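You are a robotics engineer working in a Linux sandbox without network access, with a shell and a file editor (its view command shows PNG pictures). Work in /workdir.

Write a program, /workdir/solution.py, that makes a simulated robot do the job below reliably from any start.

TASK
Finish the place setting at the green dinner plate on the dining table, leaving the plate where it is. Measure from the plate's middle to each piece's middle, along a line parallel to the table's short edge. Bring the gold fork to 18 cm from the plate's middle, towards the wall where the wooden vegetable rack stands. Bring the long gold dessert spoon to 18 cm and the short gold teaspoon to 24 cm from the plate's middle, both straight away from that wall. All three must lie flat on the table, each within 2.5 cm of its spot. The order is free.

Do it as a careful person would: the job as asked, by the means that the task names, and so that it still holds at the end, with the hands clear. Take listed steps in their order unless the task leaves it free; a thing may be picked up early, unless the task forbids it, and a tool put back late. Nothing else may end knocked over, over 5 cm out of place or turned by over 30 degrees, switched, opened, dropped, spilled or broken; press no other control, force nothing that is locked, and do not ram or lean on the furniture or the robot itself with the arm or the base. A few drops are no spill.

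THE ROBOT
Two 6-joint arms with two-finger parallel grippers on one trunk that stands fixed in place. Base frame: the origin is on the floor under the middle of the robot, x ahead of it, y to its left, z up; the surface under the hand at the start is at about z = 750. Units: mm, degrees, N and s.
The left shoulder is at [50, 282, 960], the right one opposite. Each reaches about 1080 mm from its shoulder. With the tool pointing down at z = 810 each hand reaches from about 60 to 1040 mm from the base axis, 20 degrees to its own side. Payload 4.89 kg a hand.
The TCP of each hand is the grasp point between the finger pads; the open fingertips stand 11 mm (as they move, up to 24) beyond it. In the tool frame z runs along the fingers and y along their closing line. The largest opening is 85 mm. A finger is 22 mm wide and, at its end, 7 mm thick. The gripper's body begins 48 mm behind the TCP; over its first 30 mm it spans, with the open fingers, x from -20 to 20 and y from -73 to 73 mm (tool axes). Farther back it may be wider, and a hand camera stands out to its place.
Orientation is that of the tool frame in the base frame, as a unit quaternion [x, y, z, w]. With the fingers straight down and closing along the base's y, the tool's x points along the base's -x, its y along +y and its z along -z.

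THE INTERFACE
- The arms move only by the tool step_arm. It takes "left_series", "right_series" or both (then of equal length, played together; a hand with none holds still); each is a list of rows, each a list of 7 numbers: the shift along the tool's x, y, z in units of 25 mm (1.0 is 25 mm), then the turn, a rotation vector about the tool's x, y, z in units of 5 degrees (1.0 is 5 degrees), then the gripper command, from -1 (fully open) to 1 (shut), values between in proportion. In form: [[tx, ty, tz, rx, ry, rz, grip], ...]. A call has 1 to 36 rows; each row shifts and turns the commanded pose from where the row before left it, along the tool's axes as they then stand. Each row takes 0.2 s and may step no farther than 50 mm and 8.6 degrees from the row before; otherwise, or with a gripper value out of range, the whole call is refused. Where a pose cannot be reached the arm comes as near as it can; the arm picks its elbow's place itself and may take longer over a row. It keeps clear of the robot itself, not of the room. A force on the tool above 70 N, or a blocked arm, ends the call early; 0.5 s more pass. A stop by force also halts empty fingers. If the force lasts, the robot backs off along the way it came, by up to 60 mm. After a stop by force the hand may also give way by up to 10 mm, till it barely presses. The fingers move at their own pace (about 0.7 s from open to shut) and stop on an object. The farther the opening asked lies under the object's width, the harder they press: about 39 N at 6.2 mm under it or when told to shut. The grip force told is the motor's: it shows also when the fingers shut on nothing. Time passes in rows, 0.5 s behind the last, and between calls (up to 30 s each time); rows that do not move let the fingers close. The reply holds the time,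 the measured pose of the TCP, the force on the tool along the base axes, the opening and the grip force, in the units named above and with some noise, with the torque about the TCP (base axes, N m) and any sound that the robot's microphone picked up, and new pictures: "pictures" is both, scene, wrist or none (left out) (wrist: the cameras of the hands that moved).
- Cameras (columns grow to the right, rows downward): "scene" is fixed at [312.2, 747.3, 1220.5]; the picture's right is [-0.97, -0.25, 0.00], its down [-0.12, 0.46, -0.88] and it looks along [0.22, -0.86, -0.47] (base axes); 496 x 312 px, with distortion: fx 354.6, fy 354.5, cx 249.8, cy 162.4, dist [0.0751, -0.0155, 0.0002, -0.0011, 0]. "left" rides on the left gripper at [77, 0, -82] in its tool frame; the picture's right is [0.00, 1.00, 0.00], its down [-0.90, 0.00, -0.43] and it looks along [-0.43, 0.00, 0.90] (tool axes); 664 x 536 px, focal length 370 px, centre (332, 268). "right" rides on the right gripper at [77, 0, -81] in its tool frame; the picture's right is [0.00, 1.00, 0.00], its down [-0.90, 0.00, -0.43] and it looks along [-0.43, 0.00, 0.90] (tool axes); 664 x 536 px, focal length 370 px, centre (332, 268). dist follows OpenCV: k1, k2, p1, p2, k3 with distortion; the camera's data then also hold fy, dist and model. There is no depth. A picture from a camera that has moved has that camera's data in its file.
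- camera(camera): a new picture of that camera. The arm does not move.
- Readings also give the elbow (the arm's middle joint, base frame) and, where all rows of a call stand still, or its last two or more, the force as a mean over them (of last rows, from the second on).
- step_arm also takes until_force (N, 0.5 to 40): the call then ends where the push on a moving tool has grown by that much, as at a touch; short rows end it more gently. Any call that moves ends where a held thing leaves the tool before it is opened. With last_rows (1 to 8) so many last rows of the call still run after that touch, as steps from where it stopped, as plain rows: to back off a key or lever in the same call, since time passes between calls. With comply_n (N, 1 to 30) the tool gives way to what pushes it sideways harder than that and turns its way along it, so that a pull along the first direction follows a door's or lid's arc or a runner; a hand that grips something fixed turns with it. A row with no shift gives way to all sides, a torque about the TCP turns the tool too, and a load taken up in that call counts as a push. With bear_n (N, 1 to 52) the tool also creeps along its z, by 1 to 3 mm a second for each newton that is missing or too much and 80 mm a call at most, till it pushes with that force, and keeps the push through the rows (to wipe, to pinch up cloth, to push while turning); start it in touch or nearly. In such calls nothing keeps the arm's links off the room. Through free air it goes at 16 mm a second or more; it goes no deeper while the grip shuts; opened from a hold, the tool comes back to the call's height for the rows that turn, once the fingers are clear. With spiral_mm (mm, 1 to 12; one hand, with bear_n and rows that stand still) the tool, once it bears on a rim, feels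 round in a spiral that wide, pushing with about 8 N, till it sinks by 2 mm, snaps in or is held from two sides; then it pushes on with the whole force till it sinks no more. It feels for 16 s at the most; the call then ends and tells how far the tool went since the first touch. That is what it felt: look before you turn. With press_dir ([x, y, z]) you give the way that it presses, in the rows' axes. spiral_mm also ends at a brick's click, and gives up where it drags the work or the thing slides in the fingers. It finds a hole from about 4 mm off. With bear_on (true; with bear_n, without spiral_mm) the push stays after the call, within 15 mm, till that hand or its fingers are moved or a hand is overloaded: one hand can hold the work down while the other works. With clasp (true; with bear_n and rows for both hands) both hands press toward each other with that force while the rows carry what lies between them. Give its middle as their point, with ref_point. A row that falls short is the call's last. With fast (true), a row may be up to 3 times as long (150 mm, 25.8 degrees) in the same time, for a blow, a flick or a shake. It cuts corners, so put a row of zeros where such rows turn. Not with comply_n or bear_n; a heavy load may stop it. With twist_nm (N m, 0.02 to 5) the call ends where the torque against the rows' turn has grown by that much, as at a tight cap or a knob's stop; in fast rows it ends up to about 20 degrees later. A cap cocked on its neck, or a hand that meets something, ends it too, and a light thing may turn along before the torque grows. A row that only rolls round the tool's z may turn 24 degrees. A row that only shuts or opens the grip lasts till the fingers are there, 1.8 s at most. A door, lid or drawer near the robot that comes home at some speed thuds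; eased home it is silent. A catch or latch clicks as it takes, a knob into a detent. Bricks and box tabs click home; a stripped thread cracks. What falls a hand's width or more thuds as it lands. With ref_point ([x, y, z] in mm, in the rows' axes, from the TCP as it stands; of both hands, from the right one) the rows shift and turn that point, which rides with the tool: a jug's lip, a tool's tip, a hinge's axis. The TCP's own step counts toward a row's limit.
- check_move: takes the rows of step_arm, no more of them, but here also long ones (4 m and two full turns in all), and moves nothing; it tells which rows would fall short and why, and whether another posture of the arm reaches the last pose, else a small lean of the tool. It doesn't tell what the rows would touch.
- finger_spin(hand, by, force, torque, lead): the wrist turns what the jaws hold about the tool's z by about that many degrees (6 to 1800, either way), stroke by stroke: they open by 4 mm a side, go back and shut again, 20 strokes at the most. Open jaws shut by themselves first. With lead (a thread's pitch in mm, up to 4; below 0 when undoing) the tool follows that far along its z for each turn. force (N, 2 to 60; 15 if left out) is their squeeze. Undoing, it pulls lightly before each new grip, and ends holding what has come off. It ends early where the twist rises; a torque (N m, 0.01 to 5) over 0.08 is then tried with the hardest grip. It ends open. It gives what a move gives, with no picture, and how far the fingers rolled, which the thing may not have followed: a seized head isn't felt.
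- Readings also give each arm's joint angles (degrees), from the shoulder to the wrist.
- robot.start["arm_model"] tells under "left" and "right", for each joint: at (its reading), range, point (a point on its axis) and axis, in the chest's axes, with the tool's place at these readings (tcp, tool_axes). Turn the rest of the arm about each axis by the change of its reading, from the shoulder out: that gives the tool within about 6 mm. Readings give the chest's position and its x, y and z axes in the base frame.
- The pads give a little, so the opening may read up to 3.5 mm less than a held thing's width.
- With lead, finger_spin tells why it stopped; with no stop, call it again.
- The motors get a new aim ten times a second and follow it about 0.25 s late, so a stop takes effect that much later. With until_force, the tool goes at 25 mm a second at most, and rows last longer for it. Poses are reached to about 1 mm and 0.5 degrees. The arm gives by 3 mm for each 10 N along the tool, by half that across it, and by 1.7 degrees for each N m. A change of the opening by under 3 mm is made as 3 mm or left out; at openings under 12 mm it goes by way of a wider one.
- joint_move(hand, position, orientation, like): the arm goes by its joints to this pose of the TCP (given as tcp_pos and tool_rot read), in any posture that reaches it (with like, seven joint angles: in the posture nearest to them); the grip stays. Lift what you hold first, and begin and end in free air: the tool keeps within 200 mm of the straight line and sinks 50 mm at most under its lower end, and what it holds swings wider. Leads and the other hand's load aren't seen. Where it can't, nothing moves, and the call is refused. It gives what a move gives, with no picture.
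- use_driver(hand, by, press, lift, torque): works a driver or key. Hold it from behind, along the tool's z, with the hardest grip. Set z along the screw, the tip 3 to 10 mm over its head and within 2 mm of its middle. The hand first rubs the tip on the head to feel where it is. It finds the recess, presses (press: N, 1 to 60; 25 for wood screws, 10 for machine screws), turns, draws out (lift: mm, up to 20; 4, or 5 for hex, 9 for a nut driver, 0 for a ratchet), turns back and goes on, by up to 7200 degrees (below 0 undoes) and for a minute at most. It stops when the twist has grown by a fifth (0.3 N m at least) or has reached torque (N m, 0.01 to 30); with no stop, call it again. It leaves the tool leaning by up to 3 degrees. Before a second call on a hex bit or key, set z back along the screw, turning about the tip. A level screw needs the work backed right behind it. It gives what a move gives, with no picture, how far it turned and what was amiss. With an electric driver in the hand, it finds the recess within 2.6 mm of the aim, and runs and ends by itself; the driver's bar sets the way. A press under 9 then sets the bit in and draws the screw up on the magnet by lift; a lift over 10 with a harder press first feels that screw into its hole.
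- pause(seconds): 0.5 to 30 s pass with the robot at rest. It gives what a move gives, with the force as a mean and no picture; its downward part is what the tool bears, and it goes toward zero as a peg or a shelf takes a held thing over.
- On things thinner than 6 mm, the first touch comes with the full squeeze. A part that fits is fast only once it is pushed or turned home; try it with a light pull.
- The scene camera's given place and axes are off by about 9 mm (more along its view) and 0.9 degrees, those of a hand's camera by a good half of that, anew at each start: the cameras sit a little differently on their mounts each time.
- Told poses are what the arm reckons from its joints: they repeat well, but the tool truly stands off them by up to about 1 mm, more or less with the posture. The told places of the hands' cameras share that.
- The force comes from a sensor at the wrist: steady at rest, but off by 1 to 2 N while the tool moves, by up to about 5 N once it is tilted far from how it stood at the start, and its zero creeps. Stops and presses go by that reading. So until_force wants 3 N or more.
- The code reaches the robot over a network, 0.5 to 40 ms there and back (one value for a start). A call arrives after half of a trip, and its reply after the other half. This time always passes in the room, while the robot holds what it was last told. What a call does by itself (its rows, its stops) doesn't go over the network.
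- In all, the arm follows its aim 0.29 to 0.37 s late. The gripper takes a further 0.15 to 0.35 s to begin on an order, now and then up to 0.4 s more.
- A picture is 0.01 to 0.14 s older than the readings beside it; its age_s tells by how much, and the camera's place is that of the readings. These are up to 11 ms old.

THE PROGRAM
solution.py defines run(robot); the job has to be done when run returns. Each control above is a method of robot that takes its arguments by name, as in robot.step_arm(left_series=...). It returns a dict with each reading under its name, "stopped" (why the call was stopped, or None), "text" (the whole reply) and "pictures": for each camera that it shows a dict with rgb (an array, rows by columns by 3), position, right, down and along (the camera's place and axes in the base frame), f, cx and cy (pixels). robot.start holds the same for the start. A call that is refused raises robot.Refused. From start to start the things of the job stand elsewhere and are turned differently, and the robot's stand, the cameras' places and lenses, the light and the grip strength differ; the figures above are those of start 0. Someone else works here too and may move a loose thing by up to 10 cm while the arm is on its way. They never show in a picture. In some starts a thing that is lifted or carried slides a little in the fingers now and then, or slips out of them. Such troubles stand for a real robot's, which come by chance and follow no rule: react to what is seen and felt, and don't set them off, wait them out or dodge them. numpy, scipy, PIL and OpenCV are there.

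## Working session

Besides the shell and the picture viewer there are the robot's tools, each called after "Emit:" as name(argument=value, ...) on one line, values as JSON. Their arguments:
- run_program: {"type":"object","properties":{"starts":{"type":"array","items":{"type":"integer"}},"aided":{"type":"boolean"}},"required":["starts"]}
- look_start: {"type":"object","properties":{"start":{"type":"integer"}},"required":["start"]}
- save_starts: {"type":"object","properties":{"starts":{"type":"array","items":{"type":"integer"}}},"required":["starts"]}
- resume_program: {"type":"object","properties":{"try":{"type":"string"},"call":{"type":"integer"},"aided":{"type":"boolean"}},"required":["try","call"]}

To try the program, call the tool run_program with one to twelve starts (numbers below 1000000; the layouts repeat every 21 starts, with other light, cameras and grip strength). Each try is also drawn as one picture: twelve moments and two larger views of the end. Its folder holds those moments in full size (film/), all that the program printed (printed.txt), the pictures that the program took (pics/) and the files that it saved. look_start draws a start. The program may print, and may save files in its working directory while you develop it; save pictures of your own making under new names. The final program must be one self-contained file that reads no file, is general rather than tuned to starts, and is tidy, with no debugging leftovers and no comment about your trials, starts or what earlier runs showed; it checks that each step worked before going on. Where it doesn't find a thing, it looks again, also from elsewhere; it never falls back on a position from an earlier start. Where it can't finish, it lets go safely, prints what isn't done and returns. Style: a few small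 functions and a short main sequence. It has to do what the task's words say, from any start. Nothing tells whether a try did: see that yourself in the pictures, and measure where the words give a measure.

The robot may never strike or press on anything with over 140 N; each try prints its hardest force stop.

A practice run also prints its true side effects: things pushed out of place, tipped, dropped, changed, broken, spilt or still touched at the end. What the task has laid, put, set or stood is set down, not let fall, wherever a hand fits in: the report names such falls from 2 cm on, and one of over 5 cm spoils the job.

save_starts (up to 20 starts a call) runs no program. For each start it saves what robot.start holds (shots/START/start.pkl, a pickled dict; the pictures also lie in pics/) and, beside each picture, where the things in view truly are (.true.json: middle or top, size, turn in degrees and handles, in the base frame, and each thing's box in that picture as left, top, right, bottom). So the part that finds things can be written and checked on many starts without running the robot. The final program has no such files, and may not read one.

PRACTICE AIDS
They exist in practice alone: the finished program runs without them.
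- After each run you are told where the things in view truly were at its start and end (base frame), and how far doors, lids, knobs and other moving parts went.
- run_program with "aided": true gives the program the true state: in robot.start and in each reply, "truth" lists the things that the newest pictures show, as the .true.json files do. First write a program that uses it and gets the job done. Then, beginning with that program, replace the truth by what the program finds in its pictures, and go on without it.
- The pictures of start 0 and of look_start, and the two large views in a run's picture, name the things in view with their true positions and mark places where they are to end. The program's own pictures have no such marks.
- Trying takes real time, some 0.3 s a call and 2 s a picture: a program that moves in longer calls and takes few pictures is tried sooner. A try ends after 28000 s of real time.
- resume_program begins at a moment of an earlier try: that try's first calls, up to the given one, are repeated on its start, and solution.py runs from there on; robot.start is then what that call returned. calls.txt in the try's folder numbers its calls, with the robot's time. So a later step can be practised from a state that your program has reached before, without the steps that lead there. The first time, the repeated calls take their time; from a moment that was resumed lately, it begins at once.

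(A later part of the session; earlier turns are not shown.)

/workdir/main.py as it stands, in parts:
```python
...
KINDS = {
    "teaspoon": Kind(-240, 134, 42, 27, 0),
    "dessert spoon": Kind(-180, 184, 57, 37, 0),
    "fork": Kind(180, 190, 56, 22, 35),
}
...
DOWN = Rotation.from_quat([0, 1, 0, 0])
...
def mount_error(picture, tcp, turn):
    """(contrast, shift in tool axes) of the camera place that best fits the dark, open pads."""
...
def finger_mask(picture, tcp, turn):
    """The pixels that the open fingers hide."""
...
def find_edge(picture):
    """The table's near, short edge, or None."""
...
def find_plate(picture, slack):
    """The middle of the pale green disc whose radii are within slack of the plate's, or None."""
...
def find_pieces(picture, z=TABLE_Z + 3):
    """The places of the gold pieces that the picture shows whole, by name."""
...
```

View /workdir/runs/021_start20/film.png

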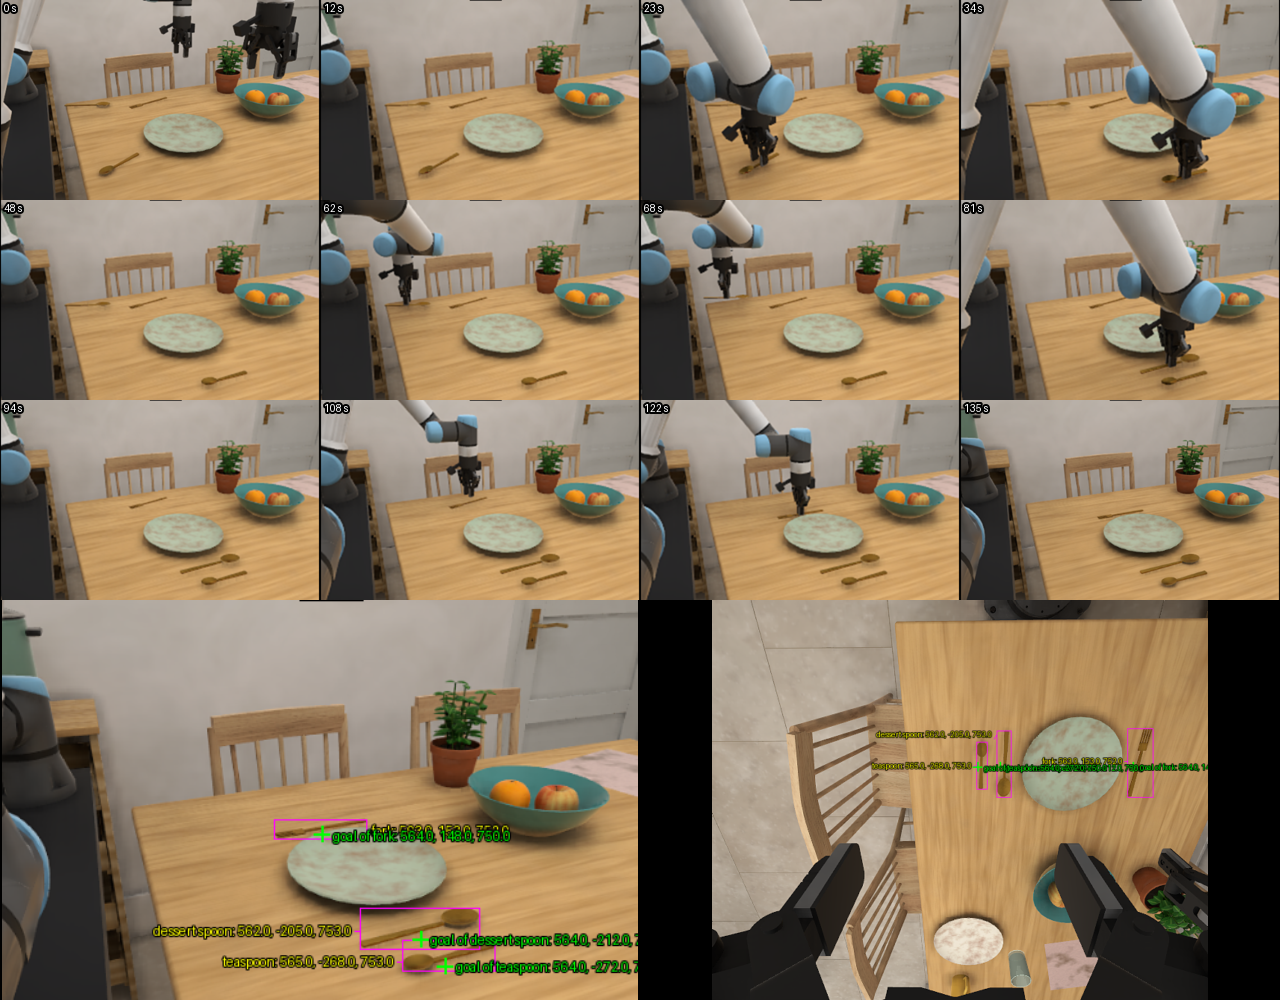

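Emit:
run_program(starts=[1000,1001,1002,1003,1004,1005,1006,1007,1008,1009,1010,1011])

```text
start 1000: the program ran to its end; ended at 138 s after 57 calls; force stops 0; side effects: none; picture: runs/022_start1000/film.png
truly, at the start (base frame, mm): fork middle [510.0, 230.0, 752.0], turned 105.0 degrees; dining table top [900.0, -80.0, 750.0], turned 90.0 degrees; dessert spoon middle [261.0, 160.0, 753.0], turned -110.0 degrees; teaspoon middle [263.0, -15.0, 753.0], turned 115.0 degrees; dinner plate middle [566.0, -60.0, 762.0], turned 90.0 degrees; pot of basil middle [900.0, 230.0, 875.0], turned 110.0 degrees; orange middle [868.0, -1.0, 799.0], turned 130.0 degrees
truly, at the end (base frame, mm): fork middle [564.0, 120.0, 752.0], turned 91.0 degrees; dining table top [900.0, -80.0, 750.0], turned 90.0 degrees; dessert spoon middle [565.0, -239.0, 753.0], turned -89.0 degrees; teaspoon middle [572.0, -299.0, 753.0], turned 91.0 degrees
done: the teaspoon is 5 mm from its spot
done: the dessert spoon is 3 mm from its spot
done: the fork is 2 mm from its spot

start 1001: the program ran to its end; ended at 162 s after 69 calls; force stops 0; side effects: none; picture: runs/022_start1001/film.png
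truly, at the start (base frame, mm): fork middle [810.0, 280.0, 752.0], turned 105.0 degrees; dessert spoon middle [560.0, 252.0, 753.0], turned -110.0 degrees; teaspoon middle [555.0, -37.0, 753.0], turned 115.0 degrees; dinner plate middle [784.0, -77.0, 762.0], turned 90.0 degrees
truly, at the end (base frame, mm): fork middle [787.0, 104.0, 752.0], turned 90.0 degrees; dining table top [1200.0, -30.0, 750.0], turned 90.0 degrees; dessert spoon middle [780.0, -254.0, 753.0], turned -89.0 degrees; teaspoon middle [784.0, -314.0, 753.0], turned 90.0 degrees
teaspoon: stopped in row 3 (right hand): the held thing left the tool; the commanded pose is now the measured one
done: the teaspoon is 4 mm from its spot
done: the dessert spoon is 2 mm from its spot
done: the fork is 3 mm from its spot

start 1002: the program ran to its end; ended at 229 s after 99 calls; force stops 0; side effects: none; picture: runs/022_start1002/film.png
truly, at the start (base frame, mm): fork middle [560.0, 280.0, 752.0], turned 105.0 degrees; dining table top [950.0, -30.0, 750.0], turned 90.0 degrees; dessert spoon middle [303.0, 157.0, 753.0], turned -110.0 degrees; teaspoon middle [279.0, -9.0, 753.0], turned 115.0 degrees; dinner plate middle [601.0, -11.0, 762.0], turned 90.0 degrees; pot of basil middle [950.0, 280.0, 875.0], turned 110.0 degrees; orange middle [918.0, 49.0, 799.0], turned 130.0 degrees
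truly, at the end (base frame, mm): fork middle [605.0, 172.0, 752.0], turned 90.0 degrees; dining table top [950.0, -30.0, 750.0], turned 90.0 degrees; dessert spoon middle [602.0, -187.0, 753.0], turned -90.0 degrees; teaspoon middle [606.0, -248.0, 753.0], turned 91.0 degrees
teaspoon: stopped in row 7 (right hand): the held thing left the tool; the commanded pose is now the measured one
dessert spoon: stopped in row 11 (right hand): the held thing left the tool; the commanded pose is now the measured one
dessert spoon: stopped in row 7 (right hand): the held thing left the tool; the commanded pose is now the measured one
done: the teaspoon is 6 mm from its spot
done: the dessert spoon is 6 mm from its spot
done: the fork is 6 mm from its spot

start 1003: the program ran to its end; ended at 162 s after 70 calls; force stops 0; side effects: none; picture: runs/022_start1003/film.png
truly, at the start (base frame, mm): fork middle [560.0, 230.0, 752.0], turned 105.0 degrees; dessert spoon middle [300.0, 179.0, 753.0], turned -110.0 degrees; teaspoon middle [391.0, -52.0, 753.0], turned 115.0 degrees; dinner plate middle [636.0, -52.0, 762.0], turned 90.0 degrees; pot of basil middle [950.0, 230.0, 875.0], turned 110.0 degrees; orange middle [918.0, -1.0, 799.0], turned 130.0 degrees; mixing bowl middle [950.0, -30.0, 791.0], turned 90.0 degrees; apple middle [981.0, -57.0, 798.0], turned 90.0 degrees
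truly, at the end (base frame, mm): fork middle [633.0, 124.0, 752.0], turned 91.0 degrees; dining table top [950.0, -80.0, 750.0], turned 90.0 degrees; dessert spoon middle [635.0, -235.0, 753.0], turned -89.0 degrees; teaspoon middle [636.0, -297.0, 753.0], turned 90.0 degrees
dessert spoon: stopped in row 3 (right hand): the held thing left the tool; the commanded pose is now the measured one
done: the teaspoon is 5 mm from its spot
done: the dessert spoon is 3 mm from its spot
done: the fork is 7 mm from its spot

start 1004: the program ran to its end; ended at 132 s after 57 calls; force stops 0; side effects: none; picture: runs/022_start1004/film.png
truly, at the start (base frame, mm): fork middle [560.0, 280.0, 752.0], turned 105.0 degrees; dessert spoon middle [301.0, 107.0, 753.0], turned -110.0 degrees; teaspoon middle [316.0, -47.0, 753.0], turned 115.0 degrees; dinner plate middle [532.0, -63.0, 762.0], turned 90.0 degrees
truly, at the end (base frame, mm): fork middle [532.0, 118.0, 752.0], turned 90.0 degrees; dining table top [950.0, -30.0, 750.0], turned 90.0 degrees; dessert spoon middle [530.0, -244.0, 753.0], turned -90.0 degrees; teaspoon middle [536.0, -302.0, 753.0], turned 90.0 degrees
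done: the teaspoon is 3 mm from its spot
done: the dessert spoon is 1 mm from its spot
done: the fork is 1 mm from its spot

start 1005: the program ran to its end; ended at 136 s after 57 calls; force stops 0; side effects: none; picture: runs/022_start1005/film.png
truly, at the start (base frame, mm): fork middle [510.0, 330.0, 752.0], turned 105.0 degrees; dessert spoon middle [300.0, 300.0, 753.0], turned -110.0 degrees; teaspoon middle [297.0, 49.0, 753.0], turned 115.0 degrees; pot of basil middle [900.0, 330.0, 875.0], turned 110.0 degrees; dinner plate middle [509.0, -15.0, 762.0], turned 90.0 degrees; orange middle [868.0, 99.0, 799.0], turned 130.0 degrees; mixing bowl middle [900.0, 70.0, 791.0], turned 90.0 degrees; apple middle [931.0, 43.0, 798.0], turned 90.0 degrees
truly, at the end (base frame, mm): fork middle [505.0, 162.0, 752.0], turned 90.0 degrees; dining table top [900.0, 20.0, 750.0], turned 90.0 degrees; dessert spoon middle [507.0, -197.0, 753.0], turned -90.0 degrees; teaspoon middle [509.0, -257.0, 753.0], turned 90.0 degrees
done: the teaspoon is 1 mm from its spot
done: the dessert spoon is 1 mm from its spot
done: the fork is 5 mm from its spot

start 1006: the program ran to its end; ended at 198 s after 83 calls; force stops 0; side effects: none; picture: runs/022_start1006/film.png
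truly, at the start (base frame, mm): fork middle [510.0, 230.0, 752.0], turned 105.0 degrees; dining table top [900.0, -80.0, 750.0], turned 90.0 degrees; dessert spoon middle [267.0, 194.0, 753.0], turned -110.0 degrees; teaspoon middle [287.0, 88.0, 753.0], turned 115.0 degrees; dinner plate middle [565.0, -112.0, 762.0], turned 90.0 degrees; pot of basil middle [900.0, 230.0, 875.0], turned 110.0 degrees; orange middle [868.0, -1.0, 799.0], turned 130.0 degrees
truly, at the end (base frame, mm): fork middle [564.0, 68.0, 752.0], turned 90.0 degrees; dining table top [900.0, -80.0, 750.0], turned 90.0 degrees; dessert spoon middle [565.0, -290.0, 753.0], turned -90.0 degrees; teaspoon middle [567.0, -348.0, 753.0], turned 91.0 degrees
dessert spoon: stopped in row 7 (right hand): the held thing left the tool; the commanded pose is now the measured one
fork: the fingers did not get it
done: the teaspoon is 5 mm from its spot
done: the dessert spoon is 4 mm from its spot
done: the fork is 3 mm from its spot

start 1007: the program ran to its end; ended at 226 s after 97 calls; force stops 0; side effects: none; picture: runs/022_start1007/film.png
truly, at the start (base frame, mm): fork middle [560.0, 280.0, 752.0], turned 105.0 degrees; dessert spoon middle [313.0, 348.0, 753.0], turned -110.0 degrees; teaspoon middle [333.0, -107.0, 753.0], turned 115.0 degrees; dinner plate middle [564.0, -32.0, 762.0], turned 90.0 degrees; pot of basil middle [950.0, 280.0, 875.0], turned 110.0 degrees
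truly, at the end (base frame, mm): fork middle [567.0, 148.0, 752.0], turned 90.0 degrees; dining table top [950.0, -30.0, 750.0], turned 90.0 degrees; dessert spoon middle [563.0, -215.0, 753.0], turned -89.0 degrees; teaspoon middle [565.0, -274.0, 753.0], turned 90.0 degrees
dessert spoon: stopped in row 17 (right hand): the held thing left the tool; the commanded pose is now the measured one
fork: the fingers did not get it
fork: stopped in row 8 (left hand): the held thing left the tool; the commanded pose is now the measured one
done: the teaspoon is 1 mm from its spot
done: the dessert spoon is 4 mm from its spot
done: the fork is 6 mm from its spot

start 1008: the program ran to its end; ended at 162 s after 64 calls; force stops 0; side effects: none; picture: runs/022_start1008/film.png
truly, at the start (base frame, mm): fork middle [560.0, 230.0, 752.0], turned 105.0 degrees; dessert spoon middle [313.0, 239.0, 753.0], turned -110.0 degrees; teaspoon middle [352.0, -34.0, 753.0], turned 115.0 degrees; pot of basil middle [950.0, 230.0, 875.0], turned 110.0 degrees; dinner plate middle [585.0, -99.0, 762.0], turned 90.0 degrees; orange middle [918.0, -1.0, 799.0], turned 130.0 degrees
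truly, at the end (base frame, mm): fork middle [587.0, 79.0, 752.0], turned 90.0 degrees; dining table top [950.0, -80.0, 750.0], turned 90.0 degrees; dessert spoon middle [586.0, -279.0, 753.0], turned -90.0 degrees; teaspoon middle [589.0, -339.0, 753.0], turned 90.0 degrees
done: the teaspoon is 3 mm from its spot
done: the dessert spoon is 3 mm from its spot
done: the fork is 4 mm from its spot

start 1009: the program ran to its end; ended at 178 s after 74 calls; force stops 0; side effects: none; picture: runs/022_start1009/film.png
truly, at the start (base frame, mm): fork middle [560.0, 230.0, 752.0], turned 105.0 degrees; dessert spoon middle [315.0, 229.0, 753.0], turned -110.0 degrees; teaspoon middle [281.0, 76.0, 753.0], turned 115.0 degrees; dinner plate middle [500.0, -113.0, 762.0], turned 90.0 degrees; pot of basil middle [950.0, 230.0, 875.0], turned 110.0 degrees
truly, at the end (base frame, mm): fork middle [495.0, 71.0, 752.0], turned 90.0 degrees; dining table top [950.0, -80.0, 750.0], turned 90.0 degrees; dessert spoon middle [493.0, -290.0, 753.0], turned -90.0 degrees; teaspoon middle [503.0, -347.0, 753.0], turned 90.0 degrees
dessert spoon: stopped in row 3 (right hand): the held thing left the tool; the commanded pose is now the measured one
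done: the teaspoon is 7 mm from its spot
done: the dessert spoon is 5 mm from its spot
done: the fork is 3 mm from its spot

start 1010: the program ran to its end; ended at 141 s after 57 calls; force stops 0; side effects: none; picture: runs/022_start1010/film.png
truly, at the start (base frame, mm): fork middle [560.0, 230.0, 752.0], turned 105.0 degrees; dining table top [950.0, -80.0, 750.0], turned 90.0 degrees; dessert spoon middle [312.0, 268.0, 753.0], turned -110.0 degrees; teaspoon middle [293.0, -124.0, 753.0], turned 115.0 degrees; dinner plate middle [532.0, -48.0, 762.0], turned 90.0 degrees; pot of basil middle [950.0, 230.0, 875.0], turned 110.0 degrees; orange middle [918.0, -1.0, 799.0], turned 130.0 degrees; mixing bowl middle [950.0, -30.0, 791.0], turned 90.0 degrees
truly, at the end (base frame, mm): fork middle [531.0, 134.0, 752.0], turned 90.0 degrees; dining table top [950.0, -80.0, 750.0], turned 90.0 degrees; dessert spoon middle [529.0, -227.0, 753.0], turned -90.0 degrees; teaspoon middle [531.0, -286.0, 753.0], turned 90.0 degrees
done: the teaspoon is 4 mm from its spot
done: the dessert spoon is 4 mm from its spot
done: the fork is 1 mm from its spot

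start 1011: the program ran to its end; ended at 168 s after 70 calls; force stops 0; side effects: none; picture: runs/022_start1011/film.png
truly, at the start (base frame, mm): fork middle [610.0, 280.0, 752.0], turned 105.0 degrees; dessert spoon middle [348.0, 303.0, 753.0], turned -110.0 degrees; teaspoon middle [352.0, 26.0, 753.0], turned 115.0 degrees; dinner plate middle [656.0, -44.0, 762.0], turned 90.0 degrees; pot of basil middle [1000.0, 280.0, 875.0], turned 110.0 degrees
truly, at the end (base frame, mm): fork middle [656.0, 134.0, 752.0], turned 90.0 degrees; dining table top [1000.0, -30.0, 750.0], turned 90.0 degrees; dessert spoon middle [657.0, -224.0, 753.0], turned -90.0 degrees; teaspoon middle [658.0, -284.0, 753.0], turned 90.0 degrees
fork: the fingers did not get it
done: the teaspoon is 2 mm from its spot
done: the dessert spoon is 2 mm from its spot
done: the fork is 3 mm from its spot
```

Emit:
run_program(starts=[52012,52013,52014,52015,52016,52017,52018,52019,52020,52021,52022,52023])

```text
start 52012: the program ran to its end; ended at 170 s after 70 calls; force stops 0; side effects: none; picture: runs/023_start52012/film.png
truly, at the start (base frame, mm): fork middle [560.0, 230.0, 752.0], turned 105.0 degrees; dessert spoon middle [300.0, 179.0, 753.0], turned -110.0 degrees; teaspoon middle [391.0, -52.0, 753.0], turned 115.0 degrees; dinner plate middle [636.0, -52.0, 762.0], turned 90.0 degrees; pot of basil middle [950.0, 230.0, 875.0], turned 110.0 degrees
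truly, at the end (base frame, mm): fork middle [636.0, 128.0, 752.0], turned 90.0 degrees; dining table top [950.0, -80.0, 750.0], turned 90.0 degrees; dessert spoon middle [629.0, -231.0, 753.0], turned -90.0 degrees; teaspoon middle [638.0, -291.0, 753.0], turned 90.0 degrees
dessert spoon: stopped in row 3 (right hand): the held thing left the tool; the commanded pose is now the measured one
done: the teaspoon is 3 mm from its spot
done: the dessert spoon is 5 mm from its spot
done: the fork is 1 mm from its spot

start 52013: the program ran to its end; ended at 137 s after 57 calls; force stops 0; side effects: none; picture: runs/023_start52013/film.png
truly, at the start (base frame, mm): fork middle [560.0, 280.0, 752.0], turned 105.0 degrees; dessert spoon middle [301.0, 107.0, 753.0], turned -110.0 degrees; teaspoon middle [316.0, -47.0, 753.0], turned 115.0 degrees; pot of basil middle [950.0, 280.0, 875.0], turned 110.0 degrees; dinner plate middle [532.0, -63.0, 762.0], turned 90.0 degrees; orange middle [918.0, 49.0, 799.0], turned 130.0 degrees
truly, at the end (base frame, mm): fork middle [536.0, 115.0, 752.0], turned 90.0 degrees; dining table top [950.0, -30.0, 750.0], turned 90.0 degrees; dessert spoon middle [531.0, -246.0, 753.0], turned -90.0 degrees; teaspoon middle [534.0, -305.0, 753.0], turned 89.0 degrees
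done: the teaspoon is 3 mm from its spot
done: the dessert spoon is 2 mm from its spot
done: the fork is 6 mm from its spot

start 52014: the program ran to its end; ended at 140 s after 57 calls; force stops 0; side effects: none; picture: runs/023_start52014/film.png
truly, at the start (base frame, mm): fork middle [510.0, 330.0, 752.0], turned 105.0 degrees; dining table top [900.0, 20.0, 750.0], turned 90.0 degrees; dessert spoon middle [300.0, 300.0, 753.0], turned -110.0 degrees; teaspoon middle [297.0, 49.0, 753.0], turned 115.0 degrees; dinner plate middle [509.0, -15.0, 762.0], turned 90.0 degrees; pot of basil middle [900.0, 330.0, 875.0], turned 110.0 degrees; orange middle [868.0, 99.0, 799.0], turned 130.0 degrees; apple middle [931.0, 43.0, 798.0], turned 90.0 degrees; mixing bowl middle [900.0, 70.0, 791.0], turned 90.0 degrees
truly, at the end (base frame, mm): fork middle [518.0, 167.0, 752.0], turned 90.0 degrees; dining table top [900.0, 20.0, 750.0], turned 90.0 degrees; dessert spoon middle [511.0, -194.0, 753.0], turned -90.0 degrees; teaspoon middle [513.0, -253.0, 753.0], turned 90.0 degrees
done: the teaspoon is 4 mm from its spot
done: the dessert spoon is 4 mm from its spot
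done: the fork is 10 mm from its spot

start 52015: the program ran to its end; ended at 146 s after 57 calls; force stops 0; side effects: none; picture: runs/023_start52015/film.png
truly, at the start (base frame, mm): fork middle [510.0, 230.0, 752.0], turned 105.0 degrees; dessert spoon middle [268.0, 194.0, 753.0], turned -110.0 degrees; teaspoon middle [287.0, 88.0, 753.0], turned 115.0 degrees; dinner plate middle [565.0, -112.0, 762.0], turned 90.0 degrees; orange middle [868.0, -1.0, 799.0], turned 130.0 degrees; pot of basil middle [900.0, 230.0, 875.0], turned 110.0 degrees; mixing bowl middle [900.0, -30.0, 791.0], turned 90.0 degrees
truly, at the end (base frame, mm): fork middle [562.0, 66.0, 752.0], turned 90.0 degrees; dining table top [900.0, -80.0, 750.0], turned 90.0 degrees; dessert spoon middle [564.0, -291.0, 753.0], turned -90.0 degrees; teaspoon middle [565.0, -353.0, 753.0], turned 89.0 degrees
done: the teaspoon is 1 mm from its spot
done: the dessert spoon is 1 mm from its spot
done: the fork is 4 mm from its spot

start 52016: the program ran to its end; ended at 233 s after 99 calls; force stops 0; side effects: none; picture: runs/023_start52016/film.png
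truly, at the start (base frame, mm): fork middle [560.0, 280.0, 752.0], turned 105.0 degrees; dessert spoon middle [313.0, 348.0, 753.0], turned -110.0 degrees; teaspoon middle [333.0, -107.0, 753.0], turned 115.0 degrees; dinner plate middle [564.0, -32.0, 762.0], turned 90.0 degrees; pot of basil middle [950.0, 280.0, 875.0], turned 110.0 degrees; orange middle [918.0, 49.0, 799.0], turned 130.0 degrees
truly, at the end (base frame, mm): fork middle [562.0, 154.0, 752.0], turned 90.0 degrees; dining table top [950.0, -30.0, 750.0], turned 90.0 degrees; dessert spoon middle [561.0, -207.0, 753.0], turned -90.0 degrees; teaspoon middle [574.0, -268.0, 753.0], turned 90.0 degrees
dessert spoon: stopped in row 17 (right hand): the held thing left the tool; the commanded pose is now the measured one
dessert spoon: stopped in row 3 (right hand): the held thing left the tool; the commanded pose is now the measured one
done: the teaspoon is 11 mm from its spot
done: the dessert spoon is 5 mm from its spot
done: the fork is 5 mm from its spot

start 52017: the program ran to its end; ended at 139 s after 58 calls; force stops 0; side effects: none; picture: runs/023_start52017/film.png
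truly, at the start (base frame, mm): fork middle [560.0, 230.0, 752.0], turned 105.0 degrees; dining table top [950.0, -80.0, 750.0], turned 90.0 degrees; dessert spoon middle [313.0, 239.0, 753.0], turned -110.0 degrees; teaspoon middle [352.0, -34.0, 753.0], turned 115.0 degrees; dinner plate middle [585.0, -99.0, 762.0], turned 90.0 degrees; pot of basil middle [950.0, 230.0, 875.0], turned 110.0 degrees; orange middle [918.0, -1.0, 799.0], turned 130.0 degrees
truly, at the end (base frame, mm): fork middle [580.0, 83.0, 752.0], turned 90.0 degrees; dining table top [950.0, -80.0, 750.0], turned 90.0 degrees; dessert spoon middle [583.0, -277.0, 753.0], turned -90.0 degrees; teaspoon middle [582.0, -337.0, 753.0], turned 90.0 degrees
done: the teaspoon is 4 mm from its spot
done: the dessert spoon is 2 mm from its spot
done: the fork is 5 mm from its spot

start 52018: the program ran to its end; ended at 143 s after 60 calls; force stops 0; side effects: none; picture: runs/023_start52018/film.png
truly, at the start (base frame, mm): fork middle [560.0, 230.0, 752.0], turned 105.0 degrees; dessert spoon middle [314.0, 229.0, 753.0], turned -110.0 degrees; teaspoon middle [281.0, 76.0, 753.0], turned 115.0 degrees; dinner plate middle [500.0, -113.0, 762.0], turned 90.0 degrees
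truly, at the end (base frame, mm): fork middle [497.0, 70.0, 752.0], turned 90.0 degrees; dining table top [950.0, -80.0, 750.0], turned 90.0 degrees; dessert spoon middle [500.0, -290.0, 753.0], turned -90.0 degrees; teaspoon middle [502.0, -351.0, 753.0], turned 91.0 degrees
done: the teaspoon is 2 mm from its spot
done: the dessert spoon is 4 mm from its spot
done: the fork is 2 mm from its spot

start 52019: the program ran to its end; ended at 138 s after 57 calls; force stops 0; side effects: none; picture: runs/023_start52019/film.png
truly, at the start (base frame, mm): fork middle [560.0, 230.0, 752.0], turned 105.0 degrees; dining table top [950.0, -80.0, 750.0], turned 90.0 degrees; dessert spoon middle [312.0, 268.0, 753.0], turned -110.0 degrees; teaspoon middle [293.0, -124.0, 753.0], turned 115.0 degrees; dinner plate middle [532.0, -48.0, 762.0], turned 90.0 degrees; apple middle [981.0, -56.0, 798.0], turned 90.0 degrees; orange middle [918.0, -1.0, 799.0], turned 130.0 degrees; mixing bowl middle [950.0, -30.0, 791.0], turned 90.0 degrees; pot of basil middle [950.0, 230.0, 875.0], turned 110.0 degrees
truly, at the end (base frame, mm): fork middle [531.0, 129.0, 752.0], turned 90.0 degrees; dining table top [950.0, -80.0, 750.0], turned 90.0 degrees; dessert spoon middle [532.0, -228.0, 753.0], turned -90.0 degrees; teaspoon middle [533.0, -290.0, 753.0], turned 90.0 degrees
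done: the teaspoon is 2 mm from its spot
done: the dessert spoon is 4 mm from its spot
done: the fork is 6 mm from its spot

start 52020: the program ran to its end; ended at 143 s after 60 calls; force stops 0; side effects: none; picture: runs/023_start52020/film.png
truly, at the start (base frame, mm): fork middle [610.0, 280.0, 752.0], turned 105.0 degrees; dessert spoon middle [348.0, 303.0, 753.0], turned -110.0 degrees; teaspoon middle [352.0, 26.0, 753.0], turned 115.0 degrees; dinner plate middle [656.0, -44.0, 762.0], turned 90.0 degrees
truly, at the end (base frame, mm): fork middle [661.0, 136.0, 752.0], turned 90.0 degrees; dining table top [1000.0, -30.0, 750.0], turned 90.0 degrees; dessert spoon middle [654.0, -223.0, 753.0], turned -90.0 degrees; teaspoon middle [655.0, -286.0, 753.0], turned 90.0 degrees
done: the teaspoon is 2 mm from its spot
done: the dessert spoon is 2 mm from its spot
done: the fork is 7 mm from its spot

start 52021: the program ran to its end; ended at 201 s after 85 calls; force stops 0; side effects: none; picture: runs/023_start52021/film.png
truly, at the start (base frame, mm): fork middle [510.0, 230.0, 752.0], turned 105.0 degrees; dessert spoon middle [265.0, 178.0, 753.0], turned -110.0 degrees; teaspoon middle [237.0, 73.0, 753.0], turned 115.0 degrees; pot of basil middle [900.0, 230.0, 875.0], turned 110.0 degrees; dinner plate middle [539.0, -122.0, 762.0], turned 90.0 degrees; orange middle [868.0, -1.0, 799.0], turned 130.0 degrees; apple middle [931.0, -56.0, 798.0], turned 90.0 degrees; mixing bowl middle [900.0, -30.0, 791.0], turned 90.0 degrees
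truly, at the end (base frame, mm): fork middle [537.0, 59.0, 752.0], turned 90.0 degrees; dining table top [900.0, -80.0, 750.0], turned 90.0 degrees; dessert spoon middle [537.0, -302.0, 753.0], turned -90.0 degrees; teaspoon middle [540.0, -359.0, 753.0], turned 90.0 degrees
teaspoon: stopped in row 12 (right hand): the held thing left the tool; the commanded pose is now the measured one
dessert spoon: stopped in row 29 (right hand): the held thing left the tool; the commanded pose is now the measured one
done: the teaspoon is 2 mm from its spot
done: the dessert spoon is 2 mm from its spot
done: the fork is 2 mm from its spot

start 52022: the program ran to its end; ended at 197 s after 85 calls; force stops 0; side effects: none; picture: runs/023_start52022/film.png
truly, at the start (base frame, mm): fork middle [510.0, 280.0, 752.0], turned 105.0 degrees; dessert spoon middle [264.0, 258.0, 753.0], turned -110.0 degrees; teaspoon middle [282.0, 149.0, 753.0], turned 115.0 degrees; dinner plate middle [515.0, -14.0, 762.0], turned 90.0 degrees; pot of basil middle [900.0, 280.0, 875.0], turned 110.0 degrees; orange middle [868.0, 49.0, 799.0], turned 130.0 degrees; mixing bowl middle [900.0, 20.0, 791.0], turned 90.0 degrees; apple middle [931.0, -7.0, 798.0], turned 90.0 degrees
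truly, at the end (base frame, mm): fork middle [511.0, 164.0, 752.0], turned 90.0 degrees; dining table top [900.0, -30.0, 750.0], turned 90.0 degrees; dessert spoon middle [510.0, -194.0, 753.0], turned -90.0 degrees; teaspoon middle [513.0, -256.0, 753.0], turned 90.0 degrees
dessert spoon: stopped in row 17 (right hand): the held thing left the tool; the commanded pose is now the measured one
dessert spoon: stopped in row 8 (right hand): the held thing left the tool; the commanded pose is now the measured one
done: the teaspoon is 3 mm from its spot
done: the dessert spoon is 5 mm from its spot
done: the fork is 6 mm from its spot

start 52023: the program ran to its end; ended at 142 s after 57 calls; force stops 0; side effects: none; picture: runs/023_start52023/film.png
truly, at the start (base frame, mm): fork middle [510.0, 330.0, 752.0], turned 105.0 degrees; dessert spoon middle [300.0, 300.0, 753.0], turned -110.0 degrees; teaspoon middle [262.0, 189.0, 753.0], turned 115.0 degrees; dinner plate middle [620.0, 47.0, 762.0], turned 90.0 degrees; pot of basil middle [900.0, 330.0, 875.0], turned 110.0 degrees
truly, at the end (base frame, mm): fork middle [619.0, 228.0, 752.0], turned 90.0 degrees; dining table top [900.0, 20.0, 750.0], turned 90.0 degrees; dessert spoon middle [617.0, -132.0, 753.0], turned -90.0 degrees; teaspoon middle [617.0, -193.0, 753.0], turned 90.0 degrees
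done: the teaspoon is 4 mm from its spot
done: the dessert spoon is 2 mm from its spot
done: the fork is 2 mm from its spot
```

```bash
cd /workdir && ls runs/022_start1008/pics | grep png | tr '\n' ' '; cat runs/022_start1008/pics/00[3-5]_right.json | head -40; nproc; cat > dev/margins.py <<'EOF'
import sys,glob,json,os
sys.path.insert(0,'/workdir')
import numpy as np, cv2
from multiprocessing import Pool
import main as M
from scipy.spatial.transform import Rotation
cv2.setNumThreads(1)
def load(f):
    d=json.load(open(f[:-4]+'.json')); p={k:(np.array(v,float) if isinstance(v,list) else v) for k,v in d.items()}
    p['rgb']=cv2.imread(f)[...,::-1].copy(); return p
def one(run):
    out=[]; mount={h:(0.4,(0,0,0)) for h in M.SIDE}; rel={}
    for f in sorted(glob.glob(run+'/pics/*.png')):
        n,hand=os.path.basename(f)[:-4].split('_')
        if hand=='scene': continue
        p=load(f); C=np.array([p['right'],p['down'],p['along']]).T
        if n=='000':
            rel[hand]=(M.DOWN.as_matrix().T@C,); continue
        R=C@rel[hand][0].T; turn=Rotation.from_matrix(R)
        tcp=p['position']-R@np.array([77,0,-81.5])
        mount[hand]=max(mount[hand],M.mount_error(p,tcp,turn))
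        p['position']=p['position']+turn.apply(mount[hand][1]); p['hidden']=M.finger_mask(p,tcp,turn)
        sc={}
        b0=M.best_fit
        def bf(g,u,k,a):
            r=b0(g,u,k,a); nm=[x for x in M.KINDS if M.KINDS[x] is k][0]; sc[nm[:4]]=max(sc.get(nm[:4],0),round(float(r[0]),2)); return r
        M.best_fit=bf; pcs=M.find_pieces(p); M.best_fit=b0
        hi=tcp[2]>1100
        e=M.find_edge(p) if hi else None; pl=M.find_plate(p,45) if hi else None; pf=M.find_plate(p,10) if hi else None
        out.append(dict(n=n,hand=hand,tcp=tcp.round().tolist(),sc=sc,pcs={k[:4]:(*v.middle.round().tolist(),v.angle) for k,v in pcs.items()},edge=bool(e),rough=pl is not None,fine=None if pf is None else pf.round().tolist(),mount=round(float(mount[hand][0]),2),mean=float(p['rgb'].mean().round()),sat=float((p['rgb'][...,0]>250).mean().round(2))))
    json.dump(out,open(run+'/margins.json','w')); return run
if __name__=='__main__':
    runs=[r for a in sys.argv[1:] for r in glob.glob(a)]
    with Pool(os.cpu_count()) as P: P.map(one,runs,1)
EOF
time python dev/margins.py runs/022_start1008 runs/022_start1009 runs/023_start52016 runs/023_start52018 && for r in 022_start1008 023_start52016; do echo == $r; python -c "
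import json
for d in json.load(open('runs/$r/margins.json')): print(*d.values())"; done
```

```text
000_left.png 000_right.png 000_scene.png 004_right.png 007_right.png 011_right.png 027_right.png 031_right.png 035_right.png 053_right.png 056_right.png 061_left.png 076_left.png 079_left.png 082_left.png 084_left.png 087_left.png {"position": [253.9, -0.2, 1289.5], "right": [-0.0007, 1.0, 0.0002], "down": [0.9032, 0.0005, 0.4293], "along": [0.4293, 0.0005, -0.9032], "f": 369.8, "cx": 332.0, "cy": 268.0, "age_s": 0.114}2
== 022_start1008
004 right [331.0, -0.0, 1208.0] {'teas': 0.99, 'dess': 0.98, 'fork': 0.66} {'teas': [353.0, -35.0, 205], 'dess': [315.0, 237.0, 341]} True True [584.0, -100.0] 0.77 121.0 0.0
007 right [555.0, -100.0, 1208.0] {'teas': 0.86, 'dess': 0.78, 'fork': 0.97} {'fork': [565.0, 227.0, 195]} False True [586.0, -100.0] 0.77 140.0 0.0
011 right [352.0, -34.0, 928.0] {'teas': 0.98, 'dess': 0.67, 'fork': 0.65} {'teas': [353.0, -33.0, 205]} False False None 0.79 120.0 0.0
027 right [332.0, -0.0, 1209.0] {'teas': 0.69, 'dess': 0.98, 'fork': 0.62} {'dess': [315.0, 237.0, 341]} True True [584.0, -100.0] 0.79 123.0 0.0
031 right [556.0, -100.0, 1207.0] {'teas': 0.98, 'dess': 0.76, 'fork': 0.96} {'teas': [589.0, -339.0, 181], 'fork': [563.0, 225.0, 195]} False True [586.0, -99.0] 0.79 141.0 0.0
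035 right [316.0, 237.0, 927.0] {'teas': 0.88, 'dess': 0.99, 'fork': 0.98} {'dess': [313.0, 239.0, 340], 'fork': [557.0, 229.0, 195]} False False None 0.82 107.0 0.0
053 right [330.0, -1.0, 1207.0] {'teas': 0.64, 'dess': 0.54, 'fork': 0.47} {} True True [584.0, -100.0] 0.82 118.0 0.0
056 right [555.0, -100.0, 1208.0] {'teas': 0.98, 'dess': 0.99, 'fork': 0.96} {'dess': [587.0, -279.0, -1], 'teas': [589.0, -339.0, 181], 'fork': [561.0, 225.0, 195]} False True [586.0, -100.0] 0.82 137.0 0.0
061 left [561.0, 227.0, 931.0] {'teas': 0.85, 'dess': 0.73, 'fork': 0.97} {'fork': [559.0, 229.0, 195]} False False None 0.61 172.0 0.44
076 left [332.0, 1.0, 1212.0] {'teas': 0.87, 'dess': 0.52, 'fork': 0.81} {'teas': [581.0, -341.0, 181], 'fork': [585.0, 77.0, 180]} True True [580.0, -100.0] 0.71 171.0 0.45
079 left [550.0, -99.0, 1211.0] {'teas': 0.98, 'dess': 0.98, 'fork': 0.92} {'dess': [585.0, -281.0, -1], 'teas': [587.0, -341.0, 181], 'fork': [587.0, 77.0, 180]} False False None 0.71 193.0 0.63
082 left [540.0, -1.0, 1211.0] {'teas': 0.94, 'dess': 0.98, 'fork': 0.9} {'dess': [585.0, -281.0, -1], 'teas': [585.0, -341.0, 182], 'fork': [585.0, 77.0, 180]} False False None 0.71 187.0 0.57
084 left [351.0, 251.0, 1211.0] {'teas': 0.75, 'dess': 0.64, 'fork': 0.85} {'fork': [585.0, 77.0, 181]} True True None 0.71 166.0 0.32
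087 left [540.0, -102.0, 1212.0] {'teas': 0.97, 'dess': 0.98, 'fork': 0.92} {'dess': [585.0, -281.0, -1], 'teas': [587.0, -341.0, 181], 'fork': [585.0, 77.0, 180]} False True [582.0, -100.0] 0.71 184.0 0.51
== 023_start52016
004 right [331.0, -0.0, 1210.0] {'teas': 0.98, 'dess': 0.97, 'fork': 0.68} {'teas': [329.0, -103.0, 205], 'dess': [313.0, 353.0, 341]} True True [559.0, -28.0] 0.66 132.0 0.0
007 right [529.0, -28.0, 1210.0] {'teas': 0.84, 'dess': 0.68, 'fork': 0.95} {'fork': [559.0, 285.0, 195]} False True [562.0, -27.0] 0.67 136.0 0.0
011 right [329.0, -103.0, 930.0] {'teas': 0.99, 'dess': 0.67, 'fork': 0.66} {'teas': [331.0, -105.0, 205]} False False None 0.7 128.0 0.0
027 right [330.0, -0.0, 1210.0] {'teas': 0.67, 'dess': 0.98, 'fork': 0.63} {'dess': [313.0, 353.0, 341]} True True [560.0, -26.0] 0.7 127.0 0.0
031 right [530.0, -25.0, 1209.0] {'teas': 0.98, 'dess': 0.67, 'fork': 0.94} {'teas': [571.0, -261.0, 181], 'fork': [561.0, 285.0, 195]} False True [562.0, -27.0] 0.7 144.0 0.0
035 right [314.0, 353.0, 930.0] {'teas': 0.88, 'dess': 0.99, 'fork': 0.97} {'dess': [315.0, 349.0, 340], 'fork': [555.0, 283.0, 194]} False False None 0.7 105.0 0.0
047 right [330.0, 1.0, 1211.0] {'teas': 0.68, 'dess': 0.99, 'fork': 0.65} {'dess': [315.0, 203.0, 287]} True True [560.0, -26.0] 0.7 121.0 0.0
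050 right [530.0, -26.0, 1210.0] {'teas': 0.98, 'dess': 0.68, 'fork': 0.94} {'teas': [571.0, -261.0, 181], 'fork': [561.0, 285.0, 195]} False True [562.0, -26.0] 0.7 150.0 0.01
054 right [317.0, 203.0, 929.0] {'teas': 0.65, 'dess': 1.0, 'fork': 0.61} {'dess': [317.0, 199.0, 287]} False False None 0.72 103.0 0.0
065 right [330.0, 0.0, 1210.0] {'teas': 0.68, 'dess': 0.98, 'fork': 0.65} {'dess': [317.0, 205.0, 287]} True True [560.0, -26.0] 0.72 127.0 0.0
068 right [530.0, -26.0, 1210.0] {'teas': 0.98, 'dess': 0.68, 'fork': 0.95} {'teas': [571.0, -261.0, 181], 'fork': [561.0, 285.0, 195]} False True [562.0, -26.0] 0.72 135.0 0.0
072 right [315.0, 205.0, 930.0] {'teas': 0.65, 'dess': 0.99, 'fork': 0.62} {'dess': [319.0, 201.0, 287]} False False None 0.72 111.0 0.0
084 right [329.0, -0.0, 1210.0] {'teas': 0.7, 'dess': 0.98, 'fork': 0.67} {'dess': [551.0, -199.0, 1]} True True [560.0, -26.0] 0.72 125.0 0.0
087 right [530.0, -26.0, 1209.0] {'teas': 0.98, 'dess': 0.99, 'fork': 0.94} {'dess': [551.0, -199.0, 1], 'teas': [571.0, -261.0, 181], 'fork': [561.0, 285.0, 195]} False True [562.0, -27.0] 0.72 147.0 0.0
091 right [551.0, -199.0, 930.0] {'teas': 0.98, 'dess': 0.98, 'fork': 0.64} {'dess': [553.0, -203.0, 2], 'teas': [573.0, -265.0, 180]} False False None 0.72 138.0 0.0
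105 right [331.0, 0.0, 1211.0] {'teas': 0.71, 'dess': 0.98, 'fork': 0.67} {'dess': [559.0, -201.0, -1]} True True [560.0, -26.0] 0.72 126.0 0.0
108 right [530.0, -25.0, 1209.0] {'teas': 0.98, 'dess': 0.99, 'fork': 0.95} {'dess': [561.0, -201.0, -1], 'teas': [571.0, -261.0, 181], 'fork': [561.0, 285.0, 195]} False True [562.0, -26.0] 0.72 131.0 0.0
113 left [560.0, 285.0, 931.0] {'teas': 0.86, 'dess': 0.77, 'fork': 0.99} {'fork': [561.0, 277.0, 195]} False False None 0.66 144.0 0.0
127 left [330.0, -0.0, 1211.0] {'teas': 0.86, 'dess': 0.75, 'fork': 0.98} {'fork': [561.0, 147.0, 180]} True True [565.0, -39.0] 0.75 159.0 0.27
129 left [533.0, -38.0, 1211.0] {'teas': 0.98, 'dess': 0.97, 'fork': 0.98} {'fork': [563.0, 147.0, 180], 'teas': [575.0, -275.0, 181], 'dess': [563.0, -213.0, 0]} False True [564.0, -38.0] 0.75 170.0 0.22
real	1m48.237s
user	3m8.491s
sys	0m3.309s
```

View /workdir/runs/022_start1008/pics/079_left.png

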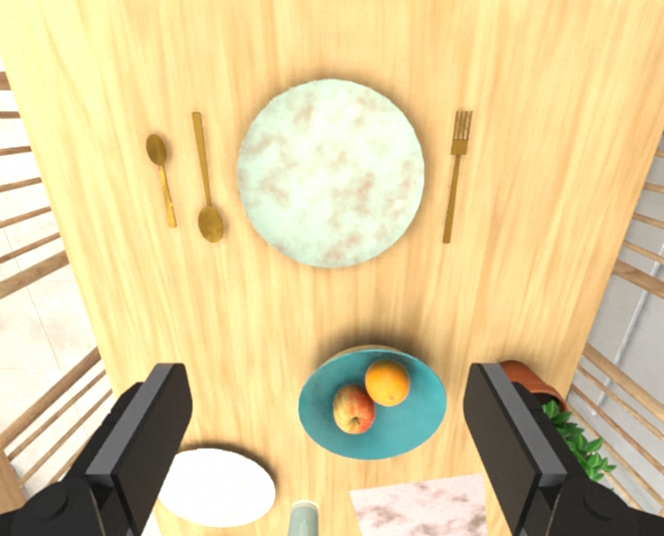

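```bash
cd /workdir && (nohup python dev/margins.py 'runs/02[123]_start*' > dev/margins.out 2>&1; echo finished)
```

```text
Still running in the background as job /tmp/bash_jobs.1000/d1652a58e0d5 (pid 4635).
```

```bash
cd /workdir; ls runs/02[123]_start*/margins.json | wc -l; cat /tmp/bash_jobs.1000/d1652a58e0d5/rc 2>/dev/null; cat dev/margins.out
```

```text
36
0
```

```bash
cd /workdir && python - <<'EOF'
import json,glob
import numpy as np
sc=[];n=0
for f in sorted(glob.glob('runs/02[123]_start*/margins.json')):
    D=json.load(open(f)); r=f.split('/')[1]
    P=np.array([d['fine'] for d in D if d['fine']]); med=np.median(P,axis=0)
    sat={h:max([d['sat'] for d in D if d['hand']==h] or [0]) for h in ('left','right')}
    mnt={h:min([d['mount'] for d in D if d['hand']==h] or [0]) for h in ('left','right')}
    miss=[d['n'] for d in D if d['tcp'][2]>1100 and not d['rough']]
    noedge=[d['n'] for d in D if d['tcp'][2]>1100 and abs(d['tcp'][0]-330)<5 and not d['edge']]
    low=[(d['n'],k,d['sc'][k],v[:2]) for d in D for k,v in d['pcs'].items() if d['sc'][k]<0.88]
    for d in D:
        n+=1
        for k in d['pcs']: sc.append(d['sc'][k])
    print(r[4:],len(D),'sat',*sat.values(),'mnt',*mnt.values(),'spread',np.abs(P-med).max(),'noplate',miss,'noedge',noedge,low)
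print(n,np.percentile(sc,[0,1,5,25,50]))
EOF
```

```text
start16 14 sat 0.0 0.01 mnt 0.63 0.73 spread 4.0 noplate [] noedge [] [('027', 'teas', 0.73, [541.0, 225.0]), ('050', 'teas', 0.8, [543.0, 225.0])]
start17 14 sat 0.0 0.0 mnt 0.54 0.76 spread 7.0 noplate [] noedge [] [('050', 'dess', 0.86, [513.0, -243.0]), ('068', 'dess', 0.83, [517.0, -241.0]), ('090', 'fork', 0.86, [537.0, 121.0]), ('090', 'dess', 0.79, [515.0, -241.0])]
start19 11 sat 0.0 0.0 mnt 0.6 0.69 spread 6.0 noplate [] noedge [] [('075', 'fork', 0.84, [559.0, 69.0])]
start20 11 sat 0.0 0.0 mnt 0.61 0.73 spread 10.0 noplate [] noedge [] [('075', 'fork', 0.84, [555.0, 147.0])]
start21 11 sat 0.0 0.0 mnt 0.63 0.79 spread 9.0 noplate [] noedge [] [('075', 'fork', 0.87, [581.0, 79.0])]
start22 14 sat 0.0 0.0 mnt 0.62 0.81 spread 4.0 noplate [] noedge [] [('014', 'fork', 0.74, [541.0, 227.0]), ('035', 'fork', 0.83, [547.0, 229.0]), ('075', 'dess', 0.78, [487.0, -285.0]), ('098', 'fork', 0.85, [495.0, 67.0])]
start24 14 sat 0.06 0.01 mnt 0.63 0.73 spread 4.0 noplate [] noedge [] [('070', 'fork', 0.82, [663.0, 215.0]), ('092', 'fork', 0.84, [651.0, 139.0])]
start25 11 sat 0.01 0.07 mnt 0.58 0.69 spread 5.0 noplate [] noedge [] []
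start29 11 sat 0.0 0.0 mnt 0.64 0.75 spread 3.0 noplate [] noedge [] [('004', 'fork', 0.81, [499.0, 279.0]), ('027', 'teas', 0.87, [499.0, 279.0]), ('050', 'teas', 0.87, [499.0, 279.0])]
start30 17 sat 0.0 0.01 mnt 0.62 0.75 spread 3.0 noplate [] noedge [] [('011', 'fork', 0.75, [489.0, 325.0]), ('029', 'fork', 0.86, [499.0, 329.0]), ('071', 'teas', 0.74, [495.0, 329.0]), ('105', 'fork', 0.87, [595.0, 225.0])]
start32 11 sat 0.35 0.0 mnt 0.59 0.7 spread 14.0 noplate [] noedge [] [('027', 'teas', 0.86, [551.0, 275.0]), ('050', 'teas', 0.86, [555.0, 277.0]), ('074', 'fork', 0.79, [611.0, 161.0])]
start33 11 sat 0.0 0.0 mnt 0.66 0.76 spread 4.5 noplate [] noedge [] []
start1000 11 sat 0.0 0.0 mnt 0.66 0.72 spread 3.5 noplate [] noedge [] [('075', 'fork', 0.87, [561.0, 119.0]), ('075', 'dess', 0.75, [549.0, -237.0])]
start1001 14 sat 0.01 0.0 mnt 0.64 0.7 spread 6.5 noplate [] noedge [] []
start1002 20 sat 0.0 0.0 mnt 0.66 0.75 spread 6.0 noplate [] noedge [] [('046', 'teas', 0.83, [557.0, 281.0]), ('065', 'teas', 0.82, [555.0, 281.0]), ('083', 'teas', 0.83, [555.0, 281.0]), ('104', 'teas', 0.8, [557.0, 281.0]), ('125', 'fork', 0.84, [601.0, 169.0])]
start1003 14 sat 0.0 0.0 mnt 0.59 0.75 spread 3.0 noplate [] noedge [] [('091', 'fork', 0.76, [627.0, 121.0])]
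start1004 11 sat 0.0 0.02 mnt 0.63 0.8 spread 1.0 noplate [] noedge [] []
start1005 11 sat 0.01 0.0 mnt 0.57 0.76 spread 6.5 noplate [] noedge [] []
start1006 17 sat 0.02 0.0 mnt 0.63 0.8 spread 3.0 noplate [] noedge [] [('004', 'fork', 0.83, [503.0, 231.0]), ('028', 'fork', 0.86, [503.0, 231.0]), ('035', 'teas', 0.77, [495.0, 227.0]), ('047', 'fork', 0.85, [503.0, 231.0])]
start1007 20 sat 0.0 0.0 mnt 0.56 0.78 spread 8.0 noplate [] noedge [] [('027', 'teas', 0.84, [549.0, 273.0]), ('046', 'teas', 0.83, [551.0, 273.0]), ('069', 'teas', 0.83, [549.0, 273.0]), ('086', 'teas', 0.75, [571.0, 337.0]), ('105', 'fork', 0.87, [579.0, 223.0]), ('123', 'fork', 0.8, [573.0, 147.0])]
start1008 14 sat 0.63 0.0 mnt 0.61 0.77 spread 4.0 noplate ['079', '082'] noedge [] [('076', 'teas', 0.87, [581.0, -341.0]), ('076', 'fork', 0.81, [585.0, 77.0]), ('084', 'fork', 0.85, [585.0, 77.0])]
start1009 14 sat 0.0 0.0 mnt 0.61 0.75 spread 5.5 noplate [] noedge [] []
start1010 11 sat 0.02 0.08 mnt 0.64 0.74 spread 1.5 noplate [] noedge [] [('074', 'dess', 0.82, [517.0, -225.0])]
start1011 14 sat 0.0 0.0 mnt 0.6 0.79 spread 3.0 noplate [] noedge [] []
start52012 14 sat 0.01 0.37 mnt 0.64 0.78 spread 7.0 noplate [] noedge [] []
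start52013 11 sat 0.05 0.01 mnt 0.6 0.76 spread 8.0 noplate [] noedge [] [('027', 'teas', 0.83, [527.0, -309.0]), ('051', 'teas', 0.82, [527.0, -309.0]), ('074', 'dess', 0.77, [513.0, -247.0])]
start52014 11 sat 0.0 0.0 mnt 0.63 0.67 spread 11.0 noplate [] noedge [] []
start52015 11 sat 0.01 0.0 mnt 0.64 0.76 spread 4.0 noplate [] noedge [] [('075', 'teas', 0.87, [563.0, -351.0])]
start52016 20 sat 0.27 0.01 mnt 0.66 0.66 spread 13.0 noplate [] noedge [] []
start52017 11 sat 0.0 0.0 mnt 0.61 0.75 spread 5.0 noplate [] noedge [] [('028', 'teas', 0.73, [541.0, 227.0]), ('053', 'teas', 0.74, [541.0, 227.0]), ('076', 'fork', 0.83, [579.0, 79.0])]
start52018 11 sat 0.0 0.0 mnt 0.63 0.79 spread 5.0 noplate [] noedge [] [('014', 'dess', 0.85, [313.0, 227.0])]
start52019 11 sat 0.07 0.47 mnt 0.6 0.73 spread 3.5 noplate [] noedge [] [('074', 'fork', 0.87, [525.0, 123.0]), ('074', 'teas', 0.77, [521.0, -295.0])]
start52020 12 sat 0.42 0.06 mnt 0.63 0.74 spread 6.5 noplate ['076'] noedge [] [('076', 'fork', 0.81, [653.0, 133.0]), ('079', 'fork', 0.87, [657.0, 135.0])]
start52021 17 sat 0.02 0.02 mnt 0.59 0.77 spread 9.0 noplate [] noedge [] [('011', 'fork', 0.81, [495.0, 225.0])]
start52022 17 sat 0.0 0.02 mnt 0.64 0.78 spread 4.5 noplate [] noedge [] [('073', 'teas', 0.8, [505.0, -249.0])]
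start52023 11 sat 0.08 0.03 mnt 0.64 0.72 spread 5.0 noplate [] noedge [] [('035', 'teas', 0.82, [497.0, 327.0])]
478 [0.73   0.7684 0.85   0.96   0.97  ]
```

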